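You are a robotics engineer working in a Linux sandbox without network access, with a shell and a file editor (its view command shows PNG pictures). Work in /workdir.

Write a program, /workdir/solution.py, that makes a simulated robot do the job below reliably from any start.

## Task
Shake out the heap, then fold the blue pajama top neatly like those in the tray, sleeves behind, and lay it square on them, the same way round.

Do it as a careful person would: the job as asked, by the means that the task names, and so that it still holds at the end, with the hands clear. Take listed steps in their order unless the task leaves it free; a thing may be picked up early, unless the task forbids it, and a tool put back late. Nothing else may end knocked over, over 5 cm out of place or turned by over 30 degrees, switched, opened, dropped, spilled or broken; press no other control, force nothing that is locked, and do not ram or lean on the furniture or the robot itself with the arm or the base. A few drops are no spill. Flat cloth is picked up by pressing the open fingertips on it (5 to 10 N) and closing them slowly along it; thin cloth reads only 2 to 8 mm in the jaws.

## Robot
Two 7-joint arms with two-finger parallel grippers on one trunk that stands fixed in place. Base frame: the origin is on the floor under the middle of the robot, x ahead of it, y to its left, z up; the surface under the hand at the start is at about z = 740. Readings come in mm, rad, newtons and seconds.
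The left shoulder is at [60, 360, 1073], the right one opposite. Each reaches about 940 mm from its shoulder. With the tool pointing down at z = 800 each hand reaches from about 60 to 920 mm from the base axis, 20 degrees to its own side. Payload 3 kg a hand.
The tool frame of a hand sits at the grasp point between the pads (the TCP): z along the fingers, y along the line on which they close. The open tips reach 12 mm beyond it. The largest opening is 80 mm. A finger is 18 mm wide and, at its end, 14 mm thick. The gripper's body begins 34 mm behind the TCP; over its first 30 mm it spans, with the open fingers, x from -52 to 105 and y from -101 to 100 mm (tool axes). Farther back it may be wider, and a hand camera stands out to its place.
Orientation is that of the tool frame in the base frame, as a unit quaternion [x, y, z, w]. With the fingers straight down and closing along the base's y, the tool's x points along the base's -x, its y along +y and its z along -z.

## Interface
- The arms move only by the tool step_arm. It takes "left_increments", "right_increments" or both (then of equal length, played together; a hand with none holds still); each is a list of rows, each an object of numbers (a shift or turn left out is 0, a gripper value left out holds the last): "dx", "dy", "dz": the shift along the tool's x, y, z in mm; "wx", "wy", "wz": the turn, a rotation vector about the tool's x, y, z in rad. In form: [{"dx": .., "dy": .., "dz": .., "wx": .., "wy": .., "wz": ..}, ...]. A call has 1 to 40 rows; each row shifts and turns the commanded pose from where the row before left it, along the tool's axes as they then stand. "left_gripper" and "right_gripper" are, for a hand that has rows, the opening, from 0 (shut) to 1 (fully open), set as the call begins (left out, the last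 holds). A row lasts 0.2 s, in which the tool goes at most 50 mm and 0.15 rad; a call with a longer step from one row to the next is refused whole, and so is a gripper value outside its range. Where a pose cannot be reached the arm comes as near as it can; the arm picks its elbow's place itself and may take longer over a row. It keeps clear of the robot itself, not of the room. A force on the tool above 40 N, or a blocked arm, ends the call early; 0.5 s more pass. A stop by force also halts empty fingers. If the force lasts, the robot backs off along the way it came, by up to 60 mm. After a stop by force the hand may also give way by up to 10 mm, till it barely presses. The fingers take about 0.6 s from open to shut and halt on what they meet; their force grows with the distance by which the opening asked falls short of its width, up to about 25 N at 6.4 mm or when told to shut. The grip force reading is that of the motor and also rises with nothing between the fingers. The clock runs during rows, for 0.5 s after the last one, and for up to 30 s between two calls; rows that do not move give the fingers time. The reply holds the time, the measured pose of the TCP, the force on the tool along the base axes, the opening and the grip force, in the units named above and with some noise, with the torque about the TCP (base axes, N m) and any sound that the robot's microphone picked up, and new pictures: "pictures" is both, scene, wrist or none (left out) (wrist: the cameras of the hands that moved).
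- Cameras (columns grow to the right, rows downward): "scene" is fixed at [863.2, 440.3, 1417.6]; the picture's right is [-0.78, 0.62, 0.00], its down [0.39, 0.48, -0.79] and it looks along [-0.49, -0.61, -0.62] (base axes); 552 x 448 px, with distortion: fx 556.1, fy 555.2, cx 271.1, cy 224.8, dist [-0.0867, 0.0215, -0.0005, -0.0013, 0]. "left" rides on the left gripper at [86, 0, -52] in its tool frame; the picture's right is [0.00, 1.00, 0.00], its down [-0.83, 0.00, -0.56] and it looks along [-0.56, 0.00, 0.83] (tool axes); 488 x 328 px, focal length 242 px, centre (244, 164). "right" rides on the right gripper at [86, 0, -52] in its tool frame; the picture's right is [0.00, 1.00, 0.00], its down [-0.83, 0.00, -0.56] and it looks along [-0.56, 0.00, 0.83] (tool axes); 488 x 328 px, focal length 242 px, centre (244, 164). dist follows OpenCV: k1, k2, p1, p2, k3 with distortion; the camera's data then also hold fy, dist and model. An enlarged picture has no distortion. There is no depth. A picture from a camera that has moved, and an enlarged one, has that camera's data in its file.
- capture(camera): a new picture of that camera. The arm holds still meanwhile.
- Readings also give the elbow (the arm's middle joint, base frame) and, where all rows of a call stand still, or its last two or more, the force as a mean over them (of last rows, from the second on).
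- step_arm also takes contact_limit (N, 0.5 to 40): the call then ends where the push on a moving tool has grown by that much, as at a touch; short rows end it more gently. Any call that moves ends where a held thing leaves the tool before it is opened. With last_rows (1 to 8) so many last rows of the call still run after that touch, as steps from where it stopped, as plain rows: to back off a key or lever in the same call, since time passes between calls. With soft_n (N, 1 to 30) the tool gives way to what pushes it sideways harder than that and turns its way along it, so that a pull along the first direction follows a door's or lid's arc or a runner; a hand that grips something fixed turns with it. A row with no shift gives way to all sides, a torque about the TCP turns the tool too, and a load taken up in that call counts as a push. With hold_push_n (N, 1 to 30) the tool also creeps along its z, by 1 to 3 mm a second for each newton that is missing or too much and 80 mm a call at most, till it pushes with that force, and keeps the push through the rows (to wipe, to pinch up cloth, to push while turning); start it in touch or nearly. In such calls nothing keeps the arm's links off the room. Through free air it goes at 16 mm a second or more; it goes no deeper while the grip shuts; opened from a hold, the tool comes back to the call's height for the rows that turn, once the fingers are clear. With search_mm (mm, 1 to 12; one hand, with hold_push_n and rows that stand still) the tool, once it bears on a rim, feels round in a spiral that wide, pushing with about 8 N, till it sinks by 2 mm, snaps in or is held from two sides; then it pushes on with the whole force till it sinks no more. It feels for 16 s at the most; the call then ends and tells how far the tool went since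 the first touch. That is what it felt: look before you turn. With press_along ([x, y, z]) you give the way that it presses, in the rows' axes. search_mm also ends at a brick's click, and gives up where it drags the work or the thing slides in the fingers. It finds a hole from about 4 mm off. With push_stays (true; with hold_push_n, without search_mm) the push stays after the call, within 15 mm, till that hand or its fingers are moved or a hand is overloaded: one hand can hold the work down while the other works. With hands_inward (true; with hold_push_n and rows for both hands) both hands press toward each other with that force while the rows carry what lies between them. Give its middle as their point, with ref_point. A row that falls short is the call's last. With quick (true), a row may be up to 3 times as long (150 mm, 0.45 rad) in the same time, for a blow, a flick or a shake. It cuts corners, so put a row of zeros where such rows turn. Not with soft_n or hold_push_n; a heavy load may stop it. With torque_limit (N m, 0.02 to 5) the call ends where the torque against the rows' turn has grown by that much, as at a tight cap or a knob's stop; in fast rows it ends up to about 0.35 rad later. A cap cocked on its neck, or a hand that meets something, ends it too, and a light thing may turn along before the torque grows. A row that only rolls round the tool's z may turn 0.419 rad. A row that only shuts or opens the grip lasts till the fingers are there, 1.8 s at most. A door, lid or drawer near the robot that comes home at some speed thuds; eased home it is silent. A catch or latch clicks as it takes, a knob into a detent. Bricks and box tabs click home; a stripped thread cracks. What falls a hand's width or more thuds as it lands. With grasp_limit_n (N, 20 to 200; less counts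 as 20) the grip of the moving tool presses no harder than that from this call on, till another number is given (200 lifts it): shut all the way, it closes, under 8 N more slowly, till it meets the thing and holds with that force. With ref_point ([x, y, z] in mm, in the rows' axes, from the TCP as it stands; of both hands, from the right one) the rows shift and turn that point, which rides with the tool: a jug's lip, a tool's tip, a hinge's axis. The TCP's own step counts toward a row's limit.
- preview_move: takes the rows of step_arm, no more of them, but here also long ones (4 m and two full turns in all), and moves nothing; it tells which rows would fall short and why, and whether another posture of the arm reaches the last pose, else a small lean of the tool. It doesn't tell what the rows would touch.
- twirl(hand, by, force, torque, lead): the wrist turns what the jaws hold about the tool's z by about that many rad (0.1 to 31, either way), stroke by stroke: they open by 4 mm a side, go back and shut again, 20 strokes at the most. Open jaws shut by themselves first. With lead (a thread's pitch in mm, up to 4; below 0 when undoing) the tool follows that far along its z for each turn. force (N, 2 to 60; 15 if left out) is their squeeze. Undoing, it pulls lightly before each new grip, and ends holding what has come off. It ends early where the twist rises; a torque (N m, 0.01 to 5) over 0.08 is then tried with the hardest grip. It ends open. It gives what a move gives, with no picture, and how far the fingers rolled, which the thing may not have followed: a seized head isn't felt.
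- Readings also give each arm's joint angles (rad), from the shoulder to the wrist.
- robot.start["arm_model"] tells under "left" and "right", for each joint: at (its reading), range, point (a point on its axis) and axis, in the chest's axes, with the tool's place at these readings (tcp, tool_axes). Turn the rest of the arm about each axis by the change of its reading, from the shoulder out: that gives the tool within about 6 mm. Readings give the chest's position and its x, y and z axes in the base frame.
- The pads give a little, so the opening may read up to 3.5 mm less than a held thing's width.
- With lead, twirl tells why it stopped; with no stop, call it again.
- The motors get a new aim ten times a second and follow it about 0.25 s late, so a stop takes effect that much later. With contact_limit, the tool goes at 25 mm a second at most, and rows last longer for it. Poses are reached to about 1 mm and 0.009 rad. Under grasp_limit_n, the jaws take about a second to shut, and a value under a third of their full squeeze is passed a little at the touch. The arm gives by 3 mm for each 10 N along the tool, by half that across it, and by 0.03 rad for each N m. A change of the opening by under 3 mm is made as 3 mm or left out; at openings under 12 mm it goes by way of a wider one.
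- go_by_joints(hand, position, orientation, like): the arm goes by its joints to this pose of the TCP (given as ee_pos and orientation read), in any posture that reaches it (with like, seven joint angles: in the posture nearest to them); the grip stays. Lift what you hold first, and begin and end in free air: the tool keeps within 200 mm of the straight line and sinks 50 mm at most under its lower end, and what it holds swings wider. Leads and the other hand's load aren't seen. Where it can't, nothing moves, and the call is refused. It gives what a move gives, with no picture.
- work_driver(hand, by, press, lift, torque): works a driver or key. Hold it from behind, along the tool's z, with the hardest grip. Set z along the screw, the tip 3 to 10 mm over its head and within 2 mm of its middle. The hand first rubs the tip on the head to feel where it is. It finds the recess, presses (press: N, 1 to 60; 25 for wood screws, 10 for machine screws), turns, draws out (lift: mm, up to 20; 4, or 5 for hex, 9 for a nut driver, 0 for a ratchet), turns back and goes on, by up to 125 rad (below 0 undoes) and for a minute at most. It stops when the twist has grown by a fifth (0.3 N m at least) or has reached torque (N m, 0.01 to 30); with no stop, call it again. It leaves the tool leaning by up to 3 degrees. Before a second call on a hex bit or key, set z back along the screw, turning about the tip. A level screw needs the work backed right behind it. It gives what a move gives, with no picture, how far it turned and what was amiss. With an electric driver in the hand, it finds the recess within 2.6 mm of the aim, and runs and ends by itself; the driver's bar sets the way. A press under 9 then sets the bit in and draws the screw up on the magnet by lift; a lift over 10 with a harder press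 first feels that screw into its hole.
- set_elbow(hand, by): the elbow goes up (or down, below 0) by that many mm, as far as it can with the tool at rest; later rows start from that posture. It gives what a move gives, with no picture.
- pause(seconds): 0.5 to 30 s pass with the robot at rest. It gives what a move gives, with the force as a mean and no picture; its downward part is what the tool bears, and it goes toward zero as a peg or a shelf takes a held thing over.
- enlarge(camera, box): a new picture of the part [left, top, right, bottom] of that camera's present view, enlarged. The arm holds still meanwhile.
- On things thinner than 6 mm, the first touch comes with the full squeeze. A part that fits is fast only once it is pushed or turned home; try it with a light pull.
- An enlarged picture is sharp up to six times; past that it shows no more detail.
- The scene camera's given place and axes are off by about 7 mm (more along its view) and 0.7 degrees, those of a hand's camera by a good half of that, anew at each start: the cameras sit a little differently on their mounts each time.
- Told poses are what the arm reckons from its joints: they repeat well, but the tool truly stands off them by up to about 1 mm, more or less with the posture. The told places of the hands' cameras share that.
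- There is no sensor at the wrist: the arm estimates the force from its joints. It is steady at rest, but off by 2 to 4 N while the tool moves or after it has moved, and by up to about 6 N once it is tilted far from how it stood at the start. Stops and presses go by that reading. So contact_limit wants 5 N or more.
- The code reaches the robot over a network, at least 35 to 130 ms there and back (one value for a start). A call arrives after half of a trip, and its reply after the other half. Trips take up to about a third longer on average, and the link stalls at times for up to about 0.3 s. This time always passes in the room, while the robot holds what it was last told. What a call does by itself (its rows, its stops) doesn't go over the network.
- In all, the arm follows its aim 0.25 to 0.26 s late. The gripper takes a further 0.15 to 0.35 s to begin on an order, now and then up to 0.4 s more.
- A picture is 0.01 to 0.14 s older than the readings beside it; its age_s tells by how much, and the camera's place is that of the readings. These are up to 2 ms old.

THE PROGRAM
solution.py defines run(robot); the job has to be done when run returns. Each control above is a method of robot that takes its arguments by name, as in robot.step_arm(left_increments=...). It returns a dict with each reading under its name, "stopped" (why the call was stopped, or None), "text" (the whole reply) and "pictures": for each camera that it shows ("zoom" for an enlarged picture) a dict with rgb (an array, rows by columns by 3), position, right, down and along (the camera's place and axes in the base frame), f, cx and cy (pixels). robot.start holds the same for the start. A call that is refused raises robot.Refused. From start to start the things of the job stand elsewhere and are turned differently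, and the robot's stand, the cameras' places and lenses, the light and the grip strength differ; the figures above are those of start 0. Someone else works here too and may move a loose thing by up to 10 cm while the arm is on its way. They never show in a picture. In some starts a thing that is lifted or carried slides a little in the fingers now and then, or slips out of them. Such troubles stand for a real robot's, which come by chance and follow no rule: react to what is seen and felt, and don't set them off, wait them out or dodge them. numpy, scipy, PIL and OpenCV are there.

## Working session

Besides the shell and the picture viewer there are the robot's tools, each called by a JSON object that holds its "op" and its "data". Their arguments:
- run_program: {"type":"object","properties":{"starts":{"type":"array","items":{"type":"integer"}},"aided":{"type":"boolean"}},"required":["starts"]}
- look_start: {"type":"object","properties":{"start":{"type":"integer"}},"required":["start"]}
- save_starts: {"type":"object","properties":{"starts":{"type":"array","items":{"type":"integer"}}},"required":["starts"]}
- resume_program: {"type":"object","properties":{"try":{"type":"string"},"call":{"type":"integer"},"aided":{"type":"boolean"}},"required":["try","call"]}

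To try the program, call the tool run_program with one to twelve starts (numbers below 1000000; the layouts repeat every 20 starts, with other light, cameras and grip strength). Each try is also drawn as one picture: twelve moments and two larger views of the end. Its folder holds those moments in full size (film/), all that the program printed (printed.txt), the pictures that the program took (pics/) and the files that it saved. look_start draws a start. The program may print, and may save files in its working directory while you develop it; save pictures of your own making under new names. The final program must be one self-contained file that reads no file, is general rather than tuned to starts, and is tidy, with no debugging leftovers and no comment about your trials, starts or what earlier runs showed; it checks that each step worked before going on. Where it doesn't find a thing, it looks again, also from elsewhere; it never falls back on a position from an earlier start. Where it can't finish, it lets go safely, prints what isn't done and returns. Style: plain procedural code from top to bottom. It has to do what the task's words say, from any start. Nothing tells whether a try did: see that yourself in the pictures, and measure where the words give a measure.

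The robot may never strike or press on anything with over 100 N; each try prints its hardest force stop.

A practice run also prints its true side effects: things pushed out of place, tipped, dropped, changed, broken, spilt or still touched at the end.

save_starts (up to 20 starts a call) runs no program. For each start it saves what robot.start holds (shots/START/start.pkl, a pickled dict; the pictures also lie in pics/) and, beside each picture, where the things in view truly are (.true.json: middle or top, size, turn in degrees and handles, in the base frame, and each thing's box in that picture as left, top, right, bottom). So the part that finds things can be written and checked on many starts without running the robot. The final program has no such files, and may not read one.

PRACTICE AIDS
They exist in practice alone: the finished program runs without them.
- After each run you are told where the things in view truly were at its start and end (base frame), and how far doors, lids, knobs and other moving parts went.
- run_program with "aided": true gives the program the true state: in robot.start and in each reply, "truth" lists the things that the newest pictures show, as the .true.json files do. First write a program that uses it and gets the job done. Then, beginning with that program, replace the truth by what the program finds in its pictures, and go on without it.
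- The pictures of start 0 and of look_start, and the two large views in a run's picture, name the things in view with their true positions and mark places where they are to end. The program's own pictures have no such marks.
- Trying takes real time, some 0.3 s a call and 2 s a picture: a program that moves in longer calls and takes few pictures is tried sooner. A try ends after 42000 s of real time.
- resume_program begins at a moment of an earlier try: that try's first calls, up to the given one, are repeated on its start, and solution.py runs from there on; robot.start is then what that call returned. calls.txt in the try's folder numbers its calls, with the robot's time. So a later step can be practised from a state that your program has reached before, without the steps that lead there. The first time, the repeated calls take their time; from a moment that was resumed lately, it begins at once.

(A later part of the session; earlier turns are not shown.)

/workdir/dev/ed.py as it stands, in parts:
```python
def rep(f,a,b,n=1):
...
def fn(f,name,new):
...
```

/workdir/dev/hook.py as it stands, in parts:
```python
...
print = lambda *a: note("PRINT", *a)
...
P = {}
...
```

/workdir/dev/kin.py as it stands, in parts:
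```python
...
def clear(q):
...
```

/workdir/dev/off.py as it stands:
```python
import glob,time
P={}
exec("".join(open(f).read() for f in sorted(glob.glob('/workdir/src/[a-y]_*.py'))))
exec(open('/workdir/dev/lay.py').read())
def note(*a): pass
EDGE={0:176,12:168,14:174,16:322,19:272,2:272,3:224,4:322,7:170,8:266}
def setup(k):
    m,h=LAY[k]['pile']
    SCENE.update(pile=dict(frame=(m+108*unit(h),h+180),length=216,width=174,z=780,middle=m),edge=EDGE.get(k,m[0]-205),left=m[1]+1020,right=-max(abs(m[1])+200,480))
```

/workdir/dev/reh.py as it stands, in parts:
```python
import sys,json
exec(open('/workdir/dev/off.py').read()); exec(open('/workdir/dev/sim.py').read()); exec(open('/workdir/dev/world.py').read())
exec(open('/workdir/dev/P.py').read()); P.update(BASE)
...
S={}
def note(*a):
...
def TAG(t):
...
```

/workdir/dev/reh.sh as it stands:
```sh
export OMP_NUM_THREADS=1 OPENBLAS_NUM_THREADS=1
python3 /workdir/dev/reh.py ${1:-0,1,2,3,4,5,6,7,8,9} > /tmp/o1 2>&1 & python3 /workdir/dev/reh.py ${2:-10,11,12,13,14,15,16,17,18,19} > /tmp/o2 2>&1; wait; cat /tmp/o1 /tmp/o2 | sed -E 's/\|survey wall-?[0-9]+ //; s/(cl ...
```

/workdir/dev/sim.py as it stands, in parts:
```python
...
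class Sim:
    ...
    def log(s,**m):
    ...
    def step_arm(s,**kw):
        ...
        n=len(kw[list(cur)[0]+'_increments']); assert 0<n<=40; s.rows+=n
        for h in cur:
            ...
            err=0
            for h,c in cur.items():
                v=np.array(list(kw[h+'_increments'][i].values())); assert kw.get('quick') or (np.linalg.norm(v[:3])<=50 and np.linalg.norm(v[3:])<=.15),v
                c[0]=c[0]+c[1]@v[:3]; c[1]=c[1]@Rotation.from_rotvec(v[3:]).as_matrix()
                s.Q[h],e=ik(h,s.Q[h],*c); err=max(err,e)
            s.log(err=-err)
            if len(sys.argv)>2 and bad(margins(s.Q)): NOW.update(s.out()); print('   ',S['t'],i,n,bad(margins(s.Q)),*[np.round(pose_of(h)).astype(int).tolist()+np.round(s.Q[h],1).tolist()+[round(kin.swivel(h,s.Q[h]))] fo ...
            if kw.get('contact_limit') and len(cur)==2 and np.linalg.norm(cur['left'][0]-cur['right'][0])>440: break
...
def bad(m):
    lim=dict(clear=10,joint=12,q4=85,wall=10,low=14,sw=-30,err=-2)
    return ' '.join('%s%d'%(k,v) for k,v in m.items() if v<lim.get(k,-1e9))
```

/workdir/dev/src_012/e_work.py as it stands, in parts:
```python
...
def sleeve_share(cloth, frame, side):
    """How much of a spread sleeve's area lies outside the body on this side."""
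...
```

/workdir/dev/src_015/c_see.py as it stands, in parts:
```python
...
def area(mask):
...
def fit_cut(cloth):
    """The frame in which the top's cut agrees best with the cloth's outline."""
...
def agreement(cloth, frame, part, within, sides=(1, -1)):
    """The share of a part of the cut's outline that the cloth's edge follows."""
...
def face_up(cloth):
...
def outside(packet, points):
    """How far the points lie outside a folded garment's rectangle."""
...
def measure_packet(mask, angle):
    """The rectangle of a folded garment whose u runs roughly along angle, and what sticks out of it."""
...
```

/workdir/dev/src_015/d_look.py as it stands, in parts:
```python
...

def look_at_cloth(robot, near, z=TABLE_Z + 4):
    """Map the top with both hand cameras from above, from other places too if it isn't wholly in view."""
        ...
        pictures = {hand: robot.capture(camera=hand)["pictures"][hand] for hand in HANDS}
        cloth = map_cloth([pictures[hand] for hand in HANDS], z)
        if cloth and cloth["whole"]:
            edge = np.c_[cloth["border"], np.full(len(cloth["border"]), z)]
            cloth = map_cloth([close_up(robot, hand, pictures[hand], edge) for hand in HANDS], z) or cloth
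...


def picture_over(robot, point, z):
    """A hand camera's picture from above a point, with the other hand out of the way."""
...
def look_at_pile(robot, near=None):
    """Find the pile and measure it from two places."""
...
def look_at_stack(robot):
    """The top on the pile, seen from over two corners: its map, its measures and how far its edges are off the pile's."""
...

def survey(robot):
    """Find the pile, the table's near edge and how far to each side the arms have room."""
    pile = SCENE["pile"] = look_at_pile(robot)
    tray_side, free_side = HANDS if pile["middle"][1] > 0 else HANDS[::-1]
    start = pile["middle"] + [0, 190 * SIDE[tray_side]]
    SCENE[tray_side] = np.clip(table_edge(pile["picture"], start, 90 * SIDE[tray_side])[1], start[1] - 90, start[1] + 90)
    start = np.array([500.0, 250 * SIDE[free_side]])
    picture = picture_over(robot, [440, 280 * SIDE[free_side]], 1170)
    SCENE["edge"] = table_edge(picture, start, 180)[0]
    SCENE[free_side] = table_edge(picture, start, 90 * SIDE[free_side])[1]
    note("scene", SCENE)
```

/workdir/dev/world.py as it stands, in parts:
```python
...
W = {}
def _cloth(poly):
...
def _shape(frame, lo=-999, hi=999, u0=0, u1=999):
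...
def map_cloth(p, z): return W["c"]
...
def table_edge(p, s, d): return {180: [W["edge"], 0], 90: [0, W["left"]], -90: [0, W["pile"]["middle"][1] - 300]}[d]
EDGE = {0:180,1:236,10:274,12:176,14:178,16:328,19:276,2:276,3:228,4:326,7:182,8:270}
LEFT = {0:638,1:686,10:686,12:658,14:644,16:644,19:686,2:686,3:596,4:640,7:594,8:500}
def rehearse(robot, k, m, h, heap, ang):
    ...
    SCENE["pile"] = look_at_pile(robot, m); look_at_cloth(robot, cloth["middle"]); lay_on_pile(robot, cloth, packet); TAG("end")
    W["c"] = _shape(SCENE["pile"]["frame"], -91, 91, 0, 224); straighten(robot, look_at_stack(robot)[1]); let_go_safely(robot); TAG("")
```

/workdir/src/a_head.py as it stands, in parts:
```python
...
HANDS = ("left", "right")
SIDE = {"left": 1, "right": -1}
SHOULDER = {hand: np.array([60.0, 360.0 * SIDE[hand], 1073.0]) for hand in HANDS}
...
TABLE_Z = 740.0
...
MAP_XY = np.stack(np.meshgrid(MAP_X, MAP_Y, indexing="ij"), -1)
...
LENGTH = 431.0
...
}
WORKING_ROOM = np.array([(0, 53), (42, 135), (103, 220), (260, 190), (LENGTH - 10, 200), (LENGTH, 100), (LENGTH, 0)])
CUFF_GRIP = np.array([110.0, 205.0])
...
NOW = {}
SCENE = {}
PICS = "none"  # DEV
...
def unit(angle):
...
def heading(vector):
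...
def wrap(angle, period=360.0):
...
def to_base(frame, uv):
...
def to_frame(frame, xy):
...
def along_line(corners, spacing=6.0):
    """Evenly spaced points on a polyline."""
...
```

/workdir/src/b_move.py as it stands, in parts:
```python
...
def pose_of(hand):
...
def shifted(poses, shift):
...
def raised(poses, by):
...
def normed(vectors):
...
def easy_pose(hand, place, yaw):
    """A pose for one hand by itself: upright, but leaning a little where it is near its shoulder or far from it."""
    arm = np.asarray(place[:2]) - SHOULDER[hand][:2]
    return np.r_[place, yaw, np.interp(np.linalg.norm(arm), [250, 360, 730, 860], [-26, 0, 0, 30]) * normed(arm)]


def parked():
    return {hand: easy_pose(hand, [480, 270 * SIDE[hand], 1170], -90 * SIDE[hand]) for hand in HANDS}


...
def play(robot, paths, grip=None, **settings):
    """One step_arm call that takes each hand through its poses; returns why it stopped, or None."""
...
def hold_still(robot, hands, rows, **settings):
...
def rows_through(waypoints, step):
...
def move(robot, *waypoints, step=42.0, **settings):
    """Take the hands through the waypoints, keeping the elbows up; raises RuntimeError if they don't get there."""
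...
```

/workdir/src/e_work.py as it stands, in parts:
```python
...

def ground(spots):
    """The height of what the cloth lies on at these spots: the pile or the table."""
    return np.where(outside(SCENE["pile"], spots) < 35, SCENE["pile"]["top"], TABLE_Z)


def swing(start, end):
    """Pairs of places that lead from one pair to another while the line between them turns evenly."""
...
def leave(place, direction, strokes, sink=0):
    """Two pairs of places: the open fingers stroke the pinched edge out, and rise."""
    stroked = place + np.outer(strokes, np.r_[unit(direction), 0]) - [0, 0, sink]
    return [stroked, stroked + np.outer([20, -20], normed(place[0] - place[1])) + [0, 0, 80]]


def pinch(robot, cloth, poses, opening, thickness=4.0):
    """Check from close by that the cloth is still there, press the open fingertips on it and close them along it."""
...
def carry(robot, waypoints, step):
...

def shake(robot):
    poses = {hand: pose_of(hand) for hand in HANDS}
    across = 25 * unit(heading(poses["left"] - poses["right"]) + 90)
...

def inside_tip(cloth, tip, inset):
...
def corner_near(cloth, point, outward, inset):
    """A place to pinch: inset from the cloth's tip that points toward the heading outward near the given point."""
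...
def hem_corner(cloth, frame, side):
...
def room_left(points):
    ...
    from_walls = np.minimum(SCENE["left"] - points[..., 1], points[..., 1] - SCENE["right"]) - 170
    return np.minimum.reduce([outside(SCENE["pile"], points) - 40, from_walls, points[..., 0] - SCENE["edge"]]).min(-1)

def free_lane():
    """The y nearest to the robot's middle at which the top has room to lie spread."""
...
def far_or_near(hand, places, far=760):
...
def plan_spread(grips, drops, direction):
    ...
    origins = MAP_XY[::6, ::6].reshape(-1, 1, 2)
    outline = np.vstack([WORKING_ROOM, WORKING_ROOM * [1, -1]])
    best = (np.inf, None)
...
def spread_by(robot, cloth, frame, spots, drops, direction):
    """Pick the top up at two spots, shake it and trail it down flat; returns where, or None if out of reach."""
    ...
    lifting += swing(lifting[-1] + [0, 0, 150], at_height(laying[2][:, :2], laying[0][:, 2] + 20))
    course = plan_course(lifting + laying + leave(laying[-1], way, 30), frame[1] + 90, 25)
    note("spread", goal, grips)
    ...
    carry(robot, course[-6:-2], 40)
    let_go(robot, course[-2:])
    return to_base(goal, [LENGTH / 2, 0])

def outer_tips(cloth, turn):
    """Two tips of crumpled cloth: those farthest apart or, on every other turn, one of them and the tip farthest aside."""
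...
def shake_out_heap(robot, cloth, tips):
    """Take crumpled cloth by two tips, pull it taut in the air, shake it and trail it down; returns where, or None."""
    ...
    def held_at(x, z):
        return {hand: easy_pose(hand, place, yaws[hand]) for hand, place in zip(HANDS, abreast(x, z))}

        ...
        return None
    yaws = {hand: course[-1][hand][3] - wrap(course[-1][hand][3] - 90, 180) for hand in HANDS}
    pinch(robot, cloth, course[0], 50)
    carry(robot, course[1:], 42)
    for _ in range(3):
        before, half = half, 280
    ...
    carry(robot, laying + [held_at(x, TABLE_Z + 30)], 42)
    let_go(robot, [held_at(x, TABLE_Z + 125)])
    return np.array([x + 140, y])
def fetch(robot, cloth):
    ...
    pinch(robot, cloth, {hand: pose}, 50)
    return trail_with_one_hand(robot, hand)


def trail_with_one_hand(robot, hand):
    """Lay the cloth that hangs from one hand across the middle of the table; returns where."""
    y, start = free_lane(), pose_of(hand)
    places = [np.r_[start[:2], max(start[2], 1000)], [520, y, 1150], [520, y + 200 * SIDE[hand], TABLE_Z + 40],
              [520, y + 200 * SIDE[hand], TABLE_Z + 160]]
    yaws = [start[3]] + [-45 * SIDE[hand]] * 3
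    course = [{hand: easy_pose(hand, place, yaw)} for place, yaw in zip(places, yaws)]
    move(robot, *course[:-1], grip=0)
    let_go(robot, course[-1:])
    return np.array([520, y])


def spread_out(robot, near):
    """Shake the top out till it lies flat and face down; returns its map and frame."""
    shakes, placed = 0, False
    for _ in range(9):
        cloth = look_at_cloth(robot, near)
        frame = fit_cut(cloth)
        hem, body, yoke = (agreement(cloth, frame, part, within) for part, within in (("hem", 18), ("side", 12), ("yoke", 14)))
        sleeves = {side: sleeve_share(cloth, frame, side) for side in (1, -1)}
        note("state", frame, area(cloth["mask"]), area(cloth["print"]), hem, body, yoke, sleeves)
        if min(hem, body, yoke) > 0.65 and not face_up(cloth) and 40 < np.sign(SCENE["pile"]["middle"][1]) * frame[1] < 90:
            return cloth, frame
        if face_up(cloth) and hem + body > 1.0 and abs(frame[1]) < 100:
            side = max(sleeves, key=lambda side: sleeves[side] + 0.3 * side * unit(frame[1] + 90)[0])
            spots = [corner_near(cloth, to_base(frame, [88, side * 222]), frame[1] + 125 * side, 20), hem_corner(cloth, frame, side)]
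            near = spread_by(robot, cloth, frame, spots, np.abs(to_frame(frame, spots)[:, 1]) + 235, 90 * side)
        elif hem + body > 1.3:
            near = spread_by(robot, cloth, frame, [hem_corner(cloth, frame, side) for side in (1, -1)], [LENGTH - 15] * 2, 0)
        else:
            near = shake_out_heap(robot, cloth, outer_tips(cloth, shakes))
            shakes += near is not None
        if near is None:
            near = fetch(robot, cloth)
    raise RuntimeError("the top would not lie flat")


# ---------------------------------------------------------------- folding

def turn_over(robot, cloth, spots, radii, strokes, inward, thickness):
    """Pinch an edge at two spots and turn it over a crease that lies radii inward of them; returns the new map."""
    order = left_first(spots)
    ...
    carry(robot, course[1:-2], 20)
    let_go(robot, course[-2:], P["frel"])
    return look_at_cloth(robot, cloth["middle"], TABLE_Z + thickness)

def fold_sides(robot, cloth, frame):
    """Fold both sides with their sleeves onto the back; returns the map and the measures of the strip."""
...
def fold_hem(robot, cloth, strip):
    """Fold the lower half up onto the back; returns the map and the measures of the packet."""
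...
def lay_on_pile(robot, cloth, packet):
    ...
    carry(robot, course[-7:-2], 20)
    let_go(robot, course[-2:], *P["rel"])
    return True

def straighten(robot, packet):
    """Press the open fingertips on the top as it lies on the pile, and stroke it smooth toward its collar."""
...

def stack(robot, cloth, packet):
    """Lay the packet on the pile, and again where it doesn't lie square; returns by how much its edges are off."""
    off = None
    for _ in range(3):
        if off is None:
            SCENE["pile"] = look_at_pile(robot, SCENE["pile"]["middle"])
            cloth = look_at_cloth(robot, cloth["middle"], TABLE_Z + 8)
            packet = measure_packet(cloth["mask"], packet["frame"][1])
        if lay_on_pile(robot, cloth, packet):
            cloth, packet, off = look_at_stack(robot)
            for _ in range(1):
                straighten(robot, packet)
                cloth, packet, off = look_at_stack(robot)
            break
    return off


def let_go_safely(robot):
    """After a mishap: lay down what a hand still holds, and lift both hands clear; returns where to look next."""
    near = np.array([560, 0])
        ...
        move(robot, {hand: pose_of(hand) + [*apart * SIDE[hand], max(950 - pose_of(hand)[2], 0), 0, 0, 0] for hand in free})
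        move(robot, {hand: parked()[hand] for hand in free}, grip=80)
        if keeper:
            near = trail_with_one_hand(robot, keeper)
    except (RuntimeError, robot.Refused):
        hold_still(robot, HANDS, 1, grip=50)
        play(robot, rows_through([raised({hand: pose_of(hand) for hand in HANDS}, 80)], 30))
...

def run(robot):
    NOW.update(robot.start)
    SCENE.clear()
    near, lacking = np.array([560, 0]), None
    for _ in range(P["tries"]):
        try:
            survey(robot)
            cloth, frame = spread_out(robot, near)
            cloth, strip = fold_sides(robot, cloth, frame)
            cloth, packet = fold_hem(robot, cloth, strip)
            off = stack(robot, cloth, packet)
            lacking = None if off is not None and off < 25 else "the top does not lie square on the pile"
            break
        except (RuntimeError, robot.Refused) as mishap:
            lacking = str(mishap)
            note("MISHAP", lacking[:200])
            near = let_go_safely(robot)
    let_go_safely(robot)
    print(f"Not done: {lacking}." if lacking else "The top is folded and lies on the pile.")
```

```bash
cd /workdir; python3 - <<'E'
exec(open('dev/ed.py').read())
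rep('b_move.py','''def parked():
    return {hand: easy_pose(hand, [480, 270 * SIDE[hand], 1170], -90 * SIDE[hand]) for hand in HANDS}''','''def parked(y=0):
    return {hand: easy_pose(hand, [480, y + 270 * SIDE[hand], 1170], -90 * SIDE[hand]) for hand in HANDS}''')
fn('e_work.py','let_go','''
def let_go(robot, waypoints, opening):
    hold_still(robot, waypoints[0], 1, grip=opening, pictures=PICS)
    move(robot, *waypoints, step=25)
''')
fn('e_work.py','shake','''
def shake(robot, hands):
    poses = {hand: pose_of(hand) for hand in hands}
    across = 25 * unit(heading(pose_of("left") - pose_of("right")) + 90)
    beats = [[*across, 70], [0, 0, -15]] * 3 + [[0, 0, 0]]
    stopped = play(robot, {hand: [shifted(poses, beat)[hand] for beat in beats] for hand in hands}, quick=True)
    if stopped:
        raise RuntimeError(stopped)
''')
rep('e_work.py','    shake(robot)\n','    shake(robot, HANDS)\n',2)
rep('e_work.py','outside(SCENE["pile"], points) - 40','outside(SCENE["pile"], points) - 48')
rep('e_work.py','outline = np.vstack([WORKING_ROOM, WORKING_ROOM * [1, -1]])','outline = along_line(np.vstack([WORKING_ROOM, WORKING_ROOM[::-1] * [1, -1]]), 20)')
rep('a_head.py','(LENGTH - 10, 200), (LENGTH, 100), (LENGTH, 0)])','(LENGTH - 30, 190), (LENGTH, 160)])')
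rep('e_work.py','leave(laying[-1], way, 30)','leave(laying[-1], way, 24)')
rep('e_work.py','''    let_go(robot, course[-2:])
    return to_base(goal''','''    let_go(robot, course[-2:], 20)
    return to_base(goal''')
rep('e_work.py','let_go(robot, [held_at(x, TABLE_Z + 125)])','let_go(robot, [held_at(x, TABLE_Z + 125)], 40)')
rep('e_work.py','let_go(robot, course[-2:], *P["rel"])','let_go(robot, course[-2:], 20)')
rep('e_work.py','let_go(robot, course[-2:], P["frel"])','let_go(robot, course[-2:], 20)')
fn('e_work.py','fetch','''
def hang_out(robot, cloth):
    """Lift tangled cloth with one hand by its far tip, shake it and trail it out; returns where."""
    edge = cloth["border"]
    costs = {hand: far_or_near(hand, edge[:, None]) - edge[:, 0] / 30 - SIDE[hand] * (edge[:, 1] - free_lane() / 2) / 300 for hand in HANDS}
    hand = min(HANDS, key=lambda hand: costs[hand].min())
    spot = inside_tip(cloth, edge[costs[hand].argmin()], 20)
    move(robot, parked(np.clip(spot[1] - 100 * SIDE[hand], *sorted([0, -180 * SIDE[hand]]))), grip=80)
    pinch(robot, cloth, {hand: easy_pose(hand, np.r_[spot, ground(spot) + 14], heading(spot - SHOULDER[hand][:2]))}, 44)
    return trail_with_one_hand(robot, hand)
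''')
fn('e_work.py','trail_with_one_hand','''
def trail_with_one_hand(robot, hand):
    """Shake the cloth that hangs from one hand and trail it aslant over the middle of the table; returns where."""
    y, start = free_lane(), pose_of(hand)
    arm = np.array([720, y - 40 * SIDE[hand]]) - SHOULDER[hand][:2]
    far = SHOULDER[hand][:2] + min(np.linalg.norm(arm), 780) * normed(arm)
    near = np.array([max(SCENE["edge"] + 60, 370), y + 220 * SIDE[hand]])
    places = [[*start[:2], max(start[2], 1000)], [*far, 1240], [*near, TABLE_Z + 40], [*near, TABLE_Z + 160]]
    yaws = [start[3]] + [-45 * SIDE[hand]] * 3
    course = [{hand: easy_pose(hand, place, yaw)} for place, yaw in zip(places, yaws)]
    move(robot, {other: pose for other, pose in parked(far[1] / 2 - 80 * SIDE[hand]).items() if other != hand}, grip=80)
    carry(robot, course[:2], 42)
    shake(robot, [hand])
    carry(robot, course[2:3], 42)
    let_go(robot, course[3:], 40)
    return (far + near) / 2
''')
fn('e_work.py','spread_out','''
def spread_out(robot, near):
    """Shake the top out till it lies flat and face down; returns its map and frame."""
    hangs, shakes, spreads = 0, 0, 0
    for _ in range(P["rounds"]):
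        cloth = look_at_cloth(robot, near)
        frame = fit_cut(cloth)
        hem, body, yoke = (agreement(cloth, frame, part, within) for part, within in (("hem", 18), ("side", 12), ("yoke", 14)))
        note("state", frame, area(cloth["mask"]), area(cloth["print"]), hem, body, yoke, hangs, shakes, spreads)
        if spreads and min(hem, body, yoke) > 0.65 and not face_up(cloth) and 40 < np.sign(SCENE["pile"]["middle"][1]) * frame[1] < 92:
            return cloth, frame
        likeness = (hem + body) * (spreads < 3 and area(cloth["mask"]) > 60000)
        near = None
        if likeness > 1.0 and face_up(cloth) and abs(frame[1]) < 100:
            side = max((1, -1), key=lambda side: sleeve_share(cloth, frame, side) + 0.3 * side * unit(frame[1] + 90)[0])
            spots = [corner_near(cloth, to_base(frame, [88, side * 222]), frame[1] + 125 * side, 20), hem_corner(cloth, frame, side)]
            near = spread_by(robot, cloth, frame, spots, np.abs(to_frame(frame, spots)[:, 1]) + 235, 90 * side)
            spreads += 1
        elif likeness > 1.3:
            near = spread_by(robot, cloth, frame, [hem_corner(cloth, frame, side) for side in (1, -1)], [LENGTH - 15] * 2, 0)
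            spreads += 1
        elif shakes < 2 and hangs % 2 == 0:
            near = shake_out_heap(robot, cloth, outer_tips(cloth, shakes))
            shakes += 1
        if near is None:
            near = hang_out(robot, cloth)
            hangs, shakes, spreads = hangs + 1, 0, 0
    raise RuntimeError("the top would not lie flat")
''')
fn('e_work.py','straighten','''
def smooth(robot, packet):
    """Press the open fingertips on the top as it lies on the pile, and stroke it smooth and square toward its collar."""
    pile = SCENE["pile"]
    hand, way = "left" if pile["middle"][1] > 0 else "right", pile["frame"][1]
    spot = to_base(packet["frame"], [70, 0])
    aside = np.clip(-P["sg"] * to_frame(pile["frame"], spot)[1], -28, 28)
    ahead = np.clip(2 * (packet["middle"] - pile["middle"]) @ unit(way), 6 + 0.55 * abs(aside), 30)
    lean = np.interp(np.linalg.norm(spot - SHOULDER[hand][:2]), [250, 360], [26, 0])
    start = {hand: np.r_[spot, pile["top"] + 21, wrap(way, 180), lean * unit(way)]}
    note("slide", spot, [ahead, aside, 0, 0])
    move(robot, raised(start, 80), raised(start, 25), start, grip=78)
    hold_still(robot, [hand], 3, hold_push_n=6)
    end = {hand: pose_of(hand) + [*to_base((0, way), [-ahead, aside]), 0, -P["sr"] * aside, 0, 0]}
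    play(robot, rows_through([end], 6), hold_push_n=6)
    move(robot, raised(end, 70))
''')
fn('e_work.py','stack','''
def stack(robot, cloth, packet):
    """Lay the packet on the pile, smooth it and check how it lies."""
    for _ in range(3):
        SCENE["pile"] = look_at_pile(robot, SCENE["pile"]["middle"])
        cloth = look_at_cloth(robot, cloth["middle"], 8)
        if lay_on_pile(robot, cloth, measure_packet(cloth["mask"], packet["frame"][1])):
            break
    cloth, packet, off = look_at_stack(robot)
    for _ in range(3):
        smooth(robot, packet)
        cloth, packet, off = look_at_stack(robot)
        if off < 16:
            break
    if not face_up(cloth) or packet["excess"] > 17 or P["redo"] and P["redo"].pop():
        raise RuntimeError("the top on the pile is not folded neatly")
    if off > 24:
        raise RuntimeError("the top does not lie square on the pile")
''')
rep('e_work.py','''        move(robot, {hand: parked()[hand] for hand in free}, grip=80)
        if keeper:
            near = trail_with_one_hand(robot, keeper)
''','''        if keeper:
            near = trail_with_one_hand(robot, keeper)
        move(robot, parked(), grip=80)
''')
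fn('e_work.py','run','''
def run(robot):
    NOW.update(robot.start)
    SCENE.clear()
    near = np.array([560, 0])
    for _ in range(P["tries"]):
        try:
            if not SCENE or outside(SCENE["pile"], look_at_cloth(robot, near)["border"]).min() > 20:
                survey(robot)
            cloth, frame = spread_out(robot, near)
            cloth, strip = fold_sides(robot, cloth, frame)
            cloth, packet = fold_hem(robot, cloth, strip)
            stack(robot, cloth, packet)
            print("The top is folded and lies on the pile.")
            return
        except (RuntimeError, robot.Refused) as mishap:
            lacking = str(mishap)
            note("MISHAP", lacking[:200])
            near = let_go_safely(robot)
    print(f"The job is not done: {lacking}.")
''')
rep('e_work.py','''look_at_cloth(robot, near)["border"]).min() > 20''','''MAP_XY[look_at_cloth(robot, near)["mask"]]).min() > 0''')
rep('e_work.py','look_at_cloth(robot, cloth["middle"], TABLE_Z + thickness)','look_at_cloth(robot, cloth["middle"], thickness)')
fn('e_work.py','ground','')
rep('d_look.py','def look_at_cloth(robot, near, z=TABLE_Z + 4):','''def ground(spots):
    """The height of what the cloth lies on at these spots: the pile or the table."""
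    return np.where(outside(SCENE["pile"], spots) < 35, SCENE["pile"]["top"], TABLE_Z)


def look_at_cloth(robot, near, thickness=4):''')
rep('d_look.py','''        cloth = map_cloth([pictures[hand] for hand in HANDS], z)
        if cloth and cloth["whole"]:
''','''        cloth = map_cloth([pictures[hand] for hand in HANDS], TABLE_Z + thickness)
        if cloth and cloth["whole"]:
            z = ground(cloth["middle"]) + thickness
''')
fn('d_look.py','survey','''
def survey(robot):
    """Find the pile, the table's near edge and how far to each side the arms have room."""
    pile = look_at_pile(robot)
    tray_side, free_side = HANDS if pile["middle"][1] > 0 else HANDS[::-1]
    beside = pile["middle"] + [0, 190 * SIDE[tray_side]]
    limit = np.clip(table_edge(pile["picture"], beside, 90 * SIDE[tray_side])[1], beside[1] - 90, beside[1] + 90)
    start = np.array([500.0, 250 * SIDE[free_side]])
    picture = picture_over(robot, [440, 280 * SIDE[free_side]], 1170)
    SCENE.update({"pile": pile, "edge": table_edge(picture, start, 180)[0], tray_side: limit,
                  free_side: table_edge(picture, start, 90 * SIDE[free_side])[1]})
    note("scene", SCENE)
''')
rep('e_work.py','''            if not SCENE or outside(SCENE["pile"], MAP_XY[look_at_cloth(robot, near)["mask"]]).min() > 0:
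                survey(robot)
''','''            if not SCENE:
                survey(robot)
            elif outside(SCENE["pile"], MAP_XY[look_at_cloth(robot, near)["mask"]]).min() > 0:
                SCENE["pile"] = look_at_pile(robot, SCENE["pile"]["middle"])
''')
s=open('dev/sim.py').read()
s=s.replace("            s.log(err=-err)\n","""            tray=99
            for h,c in cur.items():
                f=c[0]+np.array([[x,sg*(s.gap[h]/2+14),14] for x in(-9,9) for sg in(1,-1)])@c[1].T; f=f[f[:,2]<758]
                if len(f) and 'pile' in W: tray=min(tray,outside(dict(W['pile'],middle=W['pile']['middle']-[0,5],length=280,width=240),f[:,:2]).min())
            s.log(err=-err,tray=tray)
""").replace("lim=dict(clear=10,","lim=dict(tray=15,clear=10,")
open('dev/sim.py','w').write(s)
E
sed -i 's/straighten(robot, look/smooth(robot, look/' dev/world.py
cat > dev/P.py <<'E'
BASE = dict(half=-1, taper=18, tv=24, pull=6, sin=14, op=32, stilt=0, hin=9, hv=20, hop=44, htilt=0, len=6, cst=0, hst=30, sink=4, tin=5, top=48, ptilt=0, end=20, stroke=20, sg=1.6, sr=0.4, redo=[], rounds=9, tries=3)
E
bash dev/reh.sh | cut -c1-200
```

```text
0 [360. 256.] -48.0  
1 [492. 400.] -72.0  |f1 4.2@0,3  |f-2 3.3@6,24  |stack 3.2@0,24  
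2 [420. 280.] -57.0  |f-2 3.0@0,10 sw-36 
3 [372. 244.] -54.0  |f-2 3.0@0,11  
4 [528. 340.] -75.0  |f2 2.9@0,0 clear-17 q482 |stack 3.2@0,24 clear3
5 [432. 280.] -60.0  |f-2 3.1@0,10  
6 [432. 280.] -60.0  |f-2 3.1@0,10  
7 [360. 244.] -54.0  |stack 7.1@13,5  joint3
8 [408. 256.] -54.0  |f-1 wall-24 |f-2 3.1@0,10  |end wall-42
9 [360. 244.] -51.0   
10 [408. 268.] -54.0  |spread clear3 |f-2 3.0@0,11  |stack clear1
11 [372. 292.] -51.0  
12 [360. 244.] -54.0  |f1 err-9 |stack 3.4@12,23 clear1
13 [372. 244.] -54.0  |f-2 3.0@0,11  
14 [360. 232.] -54.0  |f-2 3.1@0,11  |stack 2.3@0,7 joint9
15 [528. 352.] -75.0  |f2 2.9@0,28 clear-21 |stack 3.2@0,24  
16 [528. 340.] -75.0  |f2 2.9@0,0 clear-23 q482 |stack 3.2@0,24 
17 [480. 364.] -69.0  |f-2 3.2@0,28  
18 [384. 292.] -54.0  
19 [480. 424.] -69.0  |f-1 3.2@0,4 q481 |f-2 3.6@0,28  |stack 3.2@0,24  
```

```bash
cd /workdir; python3 dev/reh.py 15 v | grep -E "f2|plan" | cut -c1-220 | tail -12;  python3 dev/reh.py 12 v | grep -E "f1|plan" | cut -c1-220 | tail -5; sed -n 20,28p dev/sim.py
```

```text
plan 0.9118165622980248 (np.int64(11), np.int64(0)) [[612.9, 270.3, 753.8, -0.3, 9.3, -0.0], [616.2, -12.6, 753.8, 143.3, -7.8, 5.8]]
plan 0.6335645752082196 (np.int64(0), np.int64(3)) [[362.8, 205.0, 753.8, -73.1, -3.1, 10.0], [495.0, -84.5, 754.0, 105.5, 0.8, -3.0]]
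plan 1.10541638190615 (np.int64(0), np.int64(4)) [[740.5, 304.3, 754.0, -75.2, -0.0, -0.0], [764.4, -17.0, 753.6, 98.9, -2.1, 14.3]]
plan 2.9170065281937516 (np.int64(0), np.int64(28)) [[699.7, -38.2, 753.3, -147.4, -15.2, -10.4], [576.1, -74.0, 753.2, 30.0, 16.5, 9.5]]
    f2 1 12 clear-2 [612, 324, 906, -138, -18, 4, -0.1, 0.4, 0.2, 1.9, -0.1, 1.1, -2.3, 4] [474, 236, 905, 40, 21, -6, 1.2, 0.7, -0.3, 1.5, -0.3, 0.8, 0.5, 10]
    f2 2 12 clear-16 [607, 321, 932, -133, -16, 4, -0.1, 0.3, 0.2, 2.0, -0.1, 1.1, -2.2, 3] [483, 209, 932, 45, 19, -6, 1.2, 0.6, -0.2, 1.6, -0.3, 0.8, 0.4, 8]
    f2 3 12 clear-21 [602, 318, 959, -128, -14, 5, -0.0, 0.3, 0.1, 2.0, -0.1, 1.2, -2.1, 2] [491, 182, 958, 50, 17, -6, 1.1, 0.5, -0.2, 1.7, -0.2, 0.9, 0.2, 6]
    f2 4 12 clear-18 [596, 315, 985, -123, -12, 6, -0.0, 0.2, 0.1, 2.0, -0.1, 1.2, -2.0, 2] [500, 155, 985, 55, 15, -6, 1.1, 0.4, -0.2, 1.7, -0.2, 0.9, 0.1, 5]
    f2 5 12 clear-14 [591, 312, 1012, -119, -11, 6, -0.0, 0.1, 0.1, 2.0, -0.1, 1.2, -1.9, 1] [508, 128, 1011, 60, 13, -6, 1.0, 0.4, -0.2, 1.7, -0.2, 1.0, -0.1, 4]
    f2 6 12 clear-4 [586, 309, 1038, -114, -9, 7, -0.0, 0.1, 0.1, 2.0, -0.1, 1.2, -1.8, 1] [517, 101, 1038, 65, 11, -6, 1.0, 0.3, -0.2, 1.8, -0.2, 1.0, -0.2, 3]
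plan 3.2036403847299875 (np.int64(0), np.int64(24)) [[655.8, 147.2, 753.2, -161.1, -18.3, -6.3], [521.1, 109.4, 753.2, 27.9, 16.9, 9.1]]
15 [528. 352.] -75.0  |f2 2.9@0,28 clear-21 |stack 3.2@0,24 clear5
plan 0.12473951481218147 (np.int64(0), np.int64(3)) [[255.4, 51.4, 754.0, -54.0, -2.2, 3.1], [486.3, -175.1, 754.0, 126.0, 0.0, -0.0]]
plan 0.04134912685305704 (np.int64(6), np.int64(3)) [[576.8, 273.6, 754.0, -54.1, -0.3, 0.4], [710.3, -13.7, 754.0, 125.9, -0.0, 0.0]]
plan 2.9462494998510724 (np.int64(0), np.int64(11)) [[663.5, -55.0, 750.2, 49.8, -28.2, -33.1], [556.8, -135.0, 753.4, 29.9, 14.3, 8.1]]
plan 3.4457189100909087 (np.int64(12), np.int64(23)) [[551.0, 98.9, 753.3, -120.7, -9.2, -15.2], [440.6, 15.8, 753.4, 46.2, 11.7, 12.1]]
12 [360. 244.] -54.0  |spread clear8 |f1 err-9 |f-2 2.9@0,11  |stack 3.4@12,23 clear1
def true_balls(h,q):
    Pp,A=FK(h,q); f=-A[4]*SIDE[h]
    return np.vstack([Pp[7]+HAND_BALLS[:,:3]@A[7:],Pp[4]+FOREARM_BALLS[:,:2]@np.array([-f,A[5]])])
def margins(Q):
    L,R=(true_balls(h,Q[h]) for h in HANDS); room=RADII+np.r_[36,36,32,15,15,36,41,30,48,0,58,0,30,30,0]
    C=spatial.distance.cdist(L,R)-room-room[:,None]
    jl=np.array([np.minimum(Q[h]-_M[h][3][:,0],_M[h][3][:,1]-Q[h]) for h in HANDS])
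    return dict(clear=C.min(),joint=100*jl.min(),q4=100*min(Q[h][3] for h in HANDS),wall=min(SCENE.get('left',500)-(L[:,1]+RADII).max(),(R[:,1]-RADII).min()-SCENE.get('right',-560)),
        low=min((L[:,2]-RADII).min(),(R[:,2]-RADII).min())-740,sw=-max(abs(kin.swivel(h,Q[h])) for h in HANDS))
```

```bash
cd /workdir; for k in 7 8 12 13 18; do grep -A1 " strip " runs/017_start$k/log.txt | tail -1; done; sed -i 's/np.outer(\[20, -20\], normed(place\[0\] - place\[1\])) + \[0, 0, 80\]/np.outer([35, -35], normed(place[0] - place[1])) + [0, 0, 100]/' src/e_work.py; bash dev/reh.sh | cut -c1-200 | grep -E "clear|sw|err|FAIL|tray|joint"
```

```text
#77 t124 plan 2.76 [0 7] [[684 -43 750 60 -26 -34] [581 -128 753 32 10 13]]
#80 t130 plan 3 [0 10] [[708 -45 753 -125 -14 -13] [603 -118 753 44 9 15]]
#76 t113 plan 2.60 [0 11] [[675 -32 750 57 -27 -33] [572 -116 753 29 11 12]]
#77 t129 plan 3 [0 10] [[704 -29 753 -129 -15 -11] [603 -109 753 41 9 15]]
#76 t119 plan 2.83 [0 10] [[681 2.65 753 -153 -18 -4] [575 -71 753 18 15 10]]
2 [420. 280.] -57.0  |f-2 3.0@0,10  sw-36 
4 [528. 340.] -75.0  |f2 2.9@0,0 clear-2 q482 |stack 3.2@0,24  
7 [360. 244.] -54.0  |stack 7.1@13,5  joint3
9 [360. 244.] -51.0  |f1 err-2 |f-2 3.0@0,11   
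10 [408. 268.] -54.0  |spread clear3 |f-2 3.1@0,10  
12 [360. 244.] -54.0  |stack 3.4@12,23 clear2
14 [360. 232.] -54.0  |f-2 3.1@0,11  |stack 2.3@0,7 joint9
15 [528. 352.] -75.0  |f2 2.9@0,28 clear-4 |stack 3.2@0,24  
16 [528. 340.] -75.0  |f2 2.9@0,0 clear-9 q482 |stack 3.2@0,24 
18 [384. 292.] -54.0  sw-33 
```

```bash
cd /workdir; cat >> dev/world.py <<'E'
def rehearse2(robot, k, m, h, heap, ang):
    m = np.array(m); W.update(pile=dict(frame=(m + 108 * unit(h), h + 181), length=216, width=174, top=787, middle=m, fill=.95), edge=EDGE.get(k, 50 * round((m[0] - 235) / 50) + 28), left=LEFT.get(k, 620))
    TAG("survey"); survey(robot); y = free_lane(); W["laid"] = (y, 0); global let_go; lg = let_go
    def let_go(robot, w, o): W["end"] = [pose_of(h)[:2] for h in w[0]]; lg(robot, w, o)
    for name, c in (("pile", _shape(SCENE["pile"]["frame"], -91, 91, 0, 224)), ("L", _shape((np.array([600, y + 300]), -70), -91, 91, 0, 224)), ("R", _shape((np.array([600, y]), -70), -91, 91, 0, 224))):
        W["c"] = c; cloth = look_at_cloth(robot, c["middle"]); TAG(name.lower() + "0")
        if shake_out_heap(robot, cloth, outer_tips(cloth, 0)) is None: S["o"] += " no0" + name
        for i in (1, 2):
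            cloth = look_at_cloth(robot, W["c"]["middle"]); TAG(name.lower() + str(i)); near = hang_out(robot, cloth); e = W["end"][0]
            W["c"] = _cloth(to_base((e, heading(near - e)), [[-20, 0], [250, 90], [490, 0], [250, -90]]))
        cloth = look_at_cloth(robot, near); TAG(name.lower() + "3")
        if shake_out_heap(robot, cloth, outer_tips(cloth, 0)) is None: S["o"] += " NO3" + name
    let_go = lg; TAG("")
import os
if os.environ.get("R2"): rehearse = rehearse2
E
R2=1 bash dev/reh.sh | cut -c1-260
```

```text
0 30 0  |pile0 3.7@0,24 clear-15 joint-1609 |pile1 joint-1674 q451 err-23 FAIL the right hand fell short of its goal
1 170 0  |pile0 wall-63 |pile1 q450 wall-10 err-23 FAIL the right hand fell short of its goal
2 30 0  |pile1 q448 err-21 FAIL the right hand fell short of its goal
3 0 0  |pile1 q448 err-22 FAIL the right hand fell short of its goal
4 40 0  |pile1 q441 sw-170 err-24 FAIL the right hand fell short of its goal
5 40 0  |pile0 clear3 |pile1 q445 sw-176 err-21 FAIL the right hand fell short of its goal
6 50 0  |pile1 q448 err-22 FAIL the right hand fell short of its goal
7 10 0  |pile1 q451 err-23 FAIL the right hand fell short of its goal
8 0 0  no0pile |pile0 12.7@0,0  |pile1 q443 wall-9 sw-168 err-23 FAIL the right hand fell short of its goal
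9 30 0  |pile1 q450 err-23 FAIL the right hand fell short of its goal
10 30 0  |pile0 2.4@0,7 clear2 |pile1 q440 sw-174 err-24 FAIL the right hand fell short of its goal
11 70 0  joint-2256 wall-51 sw-47 |pile1 joint-2275 q450 err-23 FAIL the right hand fell short of its goal
12 0 0  |pile1 q450 err-22 FAIL the right hand fell short of its goal
13 0 0  |pile1 q452 err-21 FAIL the right hand fell short of its goal
14 0 0  |pile1 q450 err-23 FAIL the right hand fell short of its goal
15 130 0  |pile0 1.9@0,0 clear-14 joint7 |pile1 q441 sw-173 err-23 FAIL the right hand fell short of its goal
16 0 0  |pile0 3.0@0,24 joint-16 |pile1 q435 sw-175 err-24 FAIL the right hand fell short of its goal
17 120 0  |pile0 joint-2262 wall-175 sw-56 |pile1 joint-2276 q450 err-23 FAIL the right hand fell short of its goal
18 70 0  joint-2255 wall-50 sw-48 |pile1 joint-2274 q452 err-23 FAIL the right hand fell short of its goal
19 190 0  |pile0 wall-48 |pile1 q444 wall-60 sw-175 err-22 FAIL the right hand fell short of its goal
```

```bash
cd /workdir; python3 - <<'E'
exec(open('dev/ed.py').read())
rep('b_move.py','''    return np.r_[place, yaw, np.interp(np.linalg.norm(arm), [250, 360, 730, 860], [-26, 0, 0, 30]) * normed(arm)]''','''    lean = np.interp(np.linalg.norm(arm), [250, 360], [-26, 0]) + np.interp(np.linalg.norm([*arm, place[2] - 850]), [730, 870], [0, 33])
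    return np.r_[place, yaw, lean * normed(arm)]''')
rep('e_work.py','min(np.linalg.norm(arm), 780)','min(np.linalg.norm(arm), 760)')
rep('e_work.py','easy_pose(hand, place, yaws[hand]) for hand, place in zip(HANDS, abreast','easy_pose(hand, place, -90 * SIDE[hand]) for hand, place in zip(HANDS, abreast')
rep('e_work.py','''    yaws = {hand: course[-1][hand][3] - wrap(course[-1][hand][3] - 90, 180) for hand in HANDS}
''','')
rep('e_work.py','carry(robot, course[1:], 42)\n    for','carry(robot, course[1:] + [held_at(560, 1120)], 42)\n    for')
E
R2=1 bash dev/reh.sh | cut -c1-260
```

```text
0 30 0  |pile0 3.7@0,24 clear-15 |l0 3.2@0,4 clear-4 q481
1 170 0  |pile0 wall-66 |pile1 wall-8 |pile2 wall1 no0L |l0 18.4@0,4  |l1 wall-24 |l2 wall-24 |r1 wall-54 |r2 wall-32
2 30 0  |l0 3.2@0,4 clear-4 q479 
3 0 0  |l0 2.9@0,3 clear-3
4 40 0  |l0 3.6@0,3 clear-4 q481
5 40 0  |pile0 clear3 |l0 3.6@0,3 clear-4 q479 
6 50 0  |l0 3.8@0,3 clear-4 q480 |l3 tray-3
7 10 0  |pile3 tray3 |l0 3.0@0,3 clear-3 |l3 tray-12 |r3 tray3
8 0 0  no0pile |pile0 12.7@0,0  |pile1 wall-7 |l0 2.9@0,3 clear-3 |l1 wall-2 |l2 wall-53 |r1 wall-3
9 30 0  |pile3 tray8 |l0 3.2@0,4 clear-4 q478 |l3 tray-8 |r3 tray8
10 30 0  |pile0 2.4@0,7 clear2 |l0 3.2@0,4 clear-4 q478 |l3 tray11
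11 70 0  |pile0 clear0  |l0 3.9@0,10 clear-4 
12 0 0  |l0 2.9@0,3 clear-3 
13 0 0  |l0 2.9@0,3 clear-3 
14 0 0  |l0 2.9@0,3 clear-3
15 130 0  |pile0 1.9@0,0 clear-14 joint7 |l0 9.8@0,4 clear1 joint-181 q4-171 sw-176 err-19 |l1 joint-142 q4-132 |l2 joint-142 q4-132 |l3 joint-184 q4-173 |r0 joint-181 q4-171 |r1 joint-181 q4-171 |r2 joint-142 q4-132 |r3 joint-184 q4-173
16 0 0  |pile0 3.0@0,24  |l0 2.9@0,3 clear-3 joint-11 sw-37 |l1 joint-20 |l2 joint-63 |l3 joint-91 |r0 joint-143 |r1 joint-148 |r2 joint-52 |r3 joint-60
17 120 0  |pile0 clear-2 wall-68 |l0 8.1@0,4 clear0 q453 err-12 |l1 wall-86 |r2 wall-6
18 70 0  |pile0 1.6@0,5 clear-4 joint9 |l0 3.9@0,10 clear-4 q483 |l3 sw-33 
19 190 0  |pile0 wall-51 |pile1 wall-63 |pile2 wall-67 no0L |l0 23.9@0,4  |l1 wall-135 |l2 wall-12 |r1 wall-15 |r2 wall-86
```

```bash
cd /workdir; R2=1 python3 dev/reh.py 19 v | grep -E "wall-[4-9][0-9]|wall-1[0-9][0-9]" | awk 'NR%4==1' | cut -c1-200 | head -12;  R2=1 python3 dev/reh.py 16 v | grep -E " l0 " | awk 'NR%4==1' | cut -c1-200 | head -8; grep -h "scene" runs/01[67]_*/log.txt | sed 's/.*middle:\(\[[^]]*\]\).*right/\1 right/' | sort -u | tr '\n' ' '
```

```text
    pile0 9 12 wall-42 [448, 95, 1119, -90, -3, 1, 0.3, -0.2, 0.2, 2.2, 0.1, 1.2, -1.0, -4] [448, -249, 1119, 90, 0, -12, 0.6, -0.4, -0.2, 2.4, -0.3, 1.3, -1.0, -7]
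    pile1 1 6 wall-55 [473, 113, 1170, -90, 0, 1, 0.3, -0.3, 0.2, 2.1, 0.0, 1.3, -1.1, -4] [473, -287, 1170, 90, 0, -10, 0.6, -0.4, -0.3, 2.2, -0.3, 1.4, -1.2, -10]
    pile1 5 6 wall-63 [480, 270, 1170, -90, 0, 0, 0.2, -0.4, 0.0, 2.2, 0.0, 1.3, -1.4, 0] [480, -270, 1170, 90, 0, 0, 0.6, -0.4, -0.4, 2.2, -0.2, 1.3, -1.2, -11]
    pile2 5 6 wall-66 [480, 270, 1170, -90, 0, 0, 0.2, -0.4, -0.0, 2.2, -0.0, 1.3, -1.4, 0] [480, -270, 1170, 90, 0, 0, 0.6, -0.4, -0.4, 2.2, -0.2, 1.3, -1.2, -12]
    pile2 3 11 wall-66 [581, 258, 1062, -61, 0, 0, 0.2, -0.0, 0.0, 2.1, 0.0, 1.0, -0.9, 0] [480, -270, 1170, 90, 0, 0, 0.6, -0.4, -0.4, 2.2, -0.2, 1.3, -1.2, -12]
    pile2 7 11 wall-66 [682, 246, 955, -32, 0, 0, 0.2, 0.4, 0.0, 1.9, -0.0, 0.9, -0.4, 0] [480, -270, 1170, 90, 0, 0, 0.6, -0.4, -0.4, 2.2, -0.2, 1.3, -1.2, -12]
    pile2 0 5 wall-66 [757, 237, 851, -10, 0, 0, 0.2, 0.8, -0.0, 1.5, 0.0, 0.9, -0.0, -2] [480, -270, 1170, 90, 0, 0, 0.6, -0.4, -0.4, 2.2, -0.2, 1.3, -1.2, -12]
    pile2 4 5 wall-66 [757, 237, 758, -10, 0, 0, 0.2, 0.9, -0.0, 1.5, 0.0, 0.7, -0.0, -2] [480, -270, 1170, 90, 0, 0, 0.6, -0.4, -0.4, 2.2, -0.2, 1.3, -1.2, -12]
    pile2 0 1 wall-67 [757, 237, 758, -10, 0, 0, 0.2, 0.9, -0.0, 1.5, 0.0, 0.7, -0.0, -2] [480, -275, 1170, 90, 0, 0, 0.6, -0.4, -0.4, 2.2, -0.2, 1.3, -1.2, -12]
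    pile2 3 13 wall-67 [757, 237, 919, -10, 0, 0, 0.2, 0.6, -0.1, 1.5, 0.0, 1.0, -0.0, -2] [480, -275, 1170, 90, 0, 0, 0.6, -0.4, -0.4, 2.2, -0.2, 1.3, -1.2, -12]
    pile2 7 13 wall-67 [747, 212, 1069, -20, 4, -1, 0.2, 0.4, -0.0, 1.5, 0.0, 1.1, -0.1, -1] [480, -275, 1170, 90, 0, 0, 0.6, -0.4, -0.4, 2.2, -0.2, 1.3, -1.2, -12]
    pile2 11 13 wall-67 [725, 162, 1206, -40, 12, -4, 0.3, 0.3, 0.0, 1.4, -0.0, 1.2, -0.4, 1] [480, -275, 1170, 90, 0, 0, 0.6, -0.4, -0.4, 2.2, -0.2, 1.3, -1.2, -12]
    l0 10 16 sw-31 [539, 264, 965, -54, 7, -1, -0.5, -0.1, 0.7, 2.5, 0.1, 0.6, -0.8, -4] [664, 70, 963, 169, 12, 5, -0.0, 0.8, 0.8, 1.5, -0.8, 0.9, -1.9, -31]
    l0 14 16 sw-36 [531, 253, 891, -41, 9, -6, -0.5, 0.1, 0.7, 2.6, -0.0, 0.3, -0.5, 4] [702, 108, 888, 197, 17, 8, 0.1, 1.0, 0.8, 1.3, -1.0, 0.8, -2.3, -37]
    l0 5 20 clear-2 [548, 187, 948, -62, 9, -8, -0.7, 0.0, 1.0, 2.5, 0.1, 0.5, -0.8, 2] [662, 34, 948, 180, 16, 9, 0.6, 0.5, 0.0, 1.8, -0.1, 0.5, -2.5, -1]
    l0 9 20 clear7 [555, 134, 1063, -86, 8, -9, -0.6, -0.2, 1.0, 2.2, 0.3, 0.8, -1.3, -9] [591, -60, 1062, 156, 17, 8, 0.6, 0.1, -0.1, 2.1, -0.0, 0.6, -2.2, 0]
[378 -411] right:-691 edge:194 left:656} [378 -411] right:-691 edge:198 left:656} [381 -352] right:-632 edge:200 left:594} [398 -376] right:-656 edge:198 left:638} [405 -434] right:-714 edge:200 left:642} [421 -303] right:-583 edge:232 left:686} [431 -218] right:-498 edge:236 left:686} [432 -449] right:-729 edge:228 left:594} [433 -301] right:-581 edge:232 left:680} [449 -349] right:-629 edge:232 left:640} [452 -399] right:-679 edge:280 left:588} [461 -240] right:-520 edge:280 left:686} [462 -347] right:-627 edge:276 left:686} [476 -359] right:-639 edge:228 left:586} [478 -493] right:-773 edge:270 left:498} [479 -322] right:-602 edge:230 left:686} [482 -192] right:-472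 edge:276 left:686} [482 -192] right:-472 edge:278 left:686} [510 -288] right:-568 edge:282 left:686} [533 -359] right:-639 edge:274 left:686} [535 -370] right:-650 edge:326 left:640} [549 -439] right:-719 edge:328 left:644} 
```

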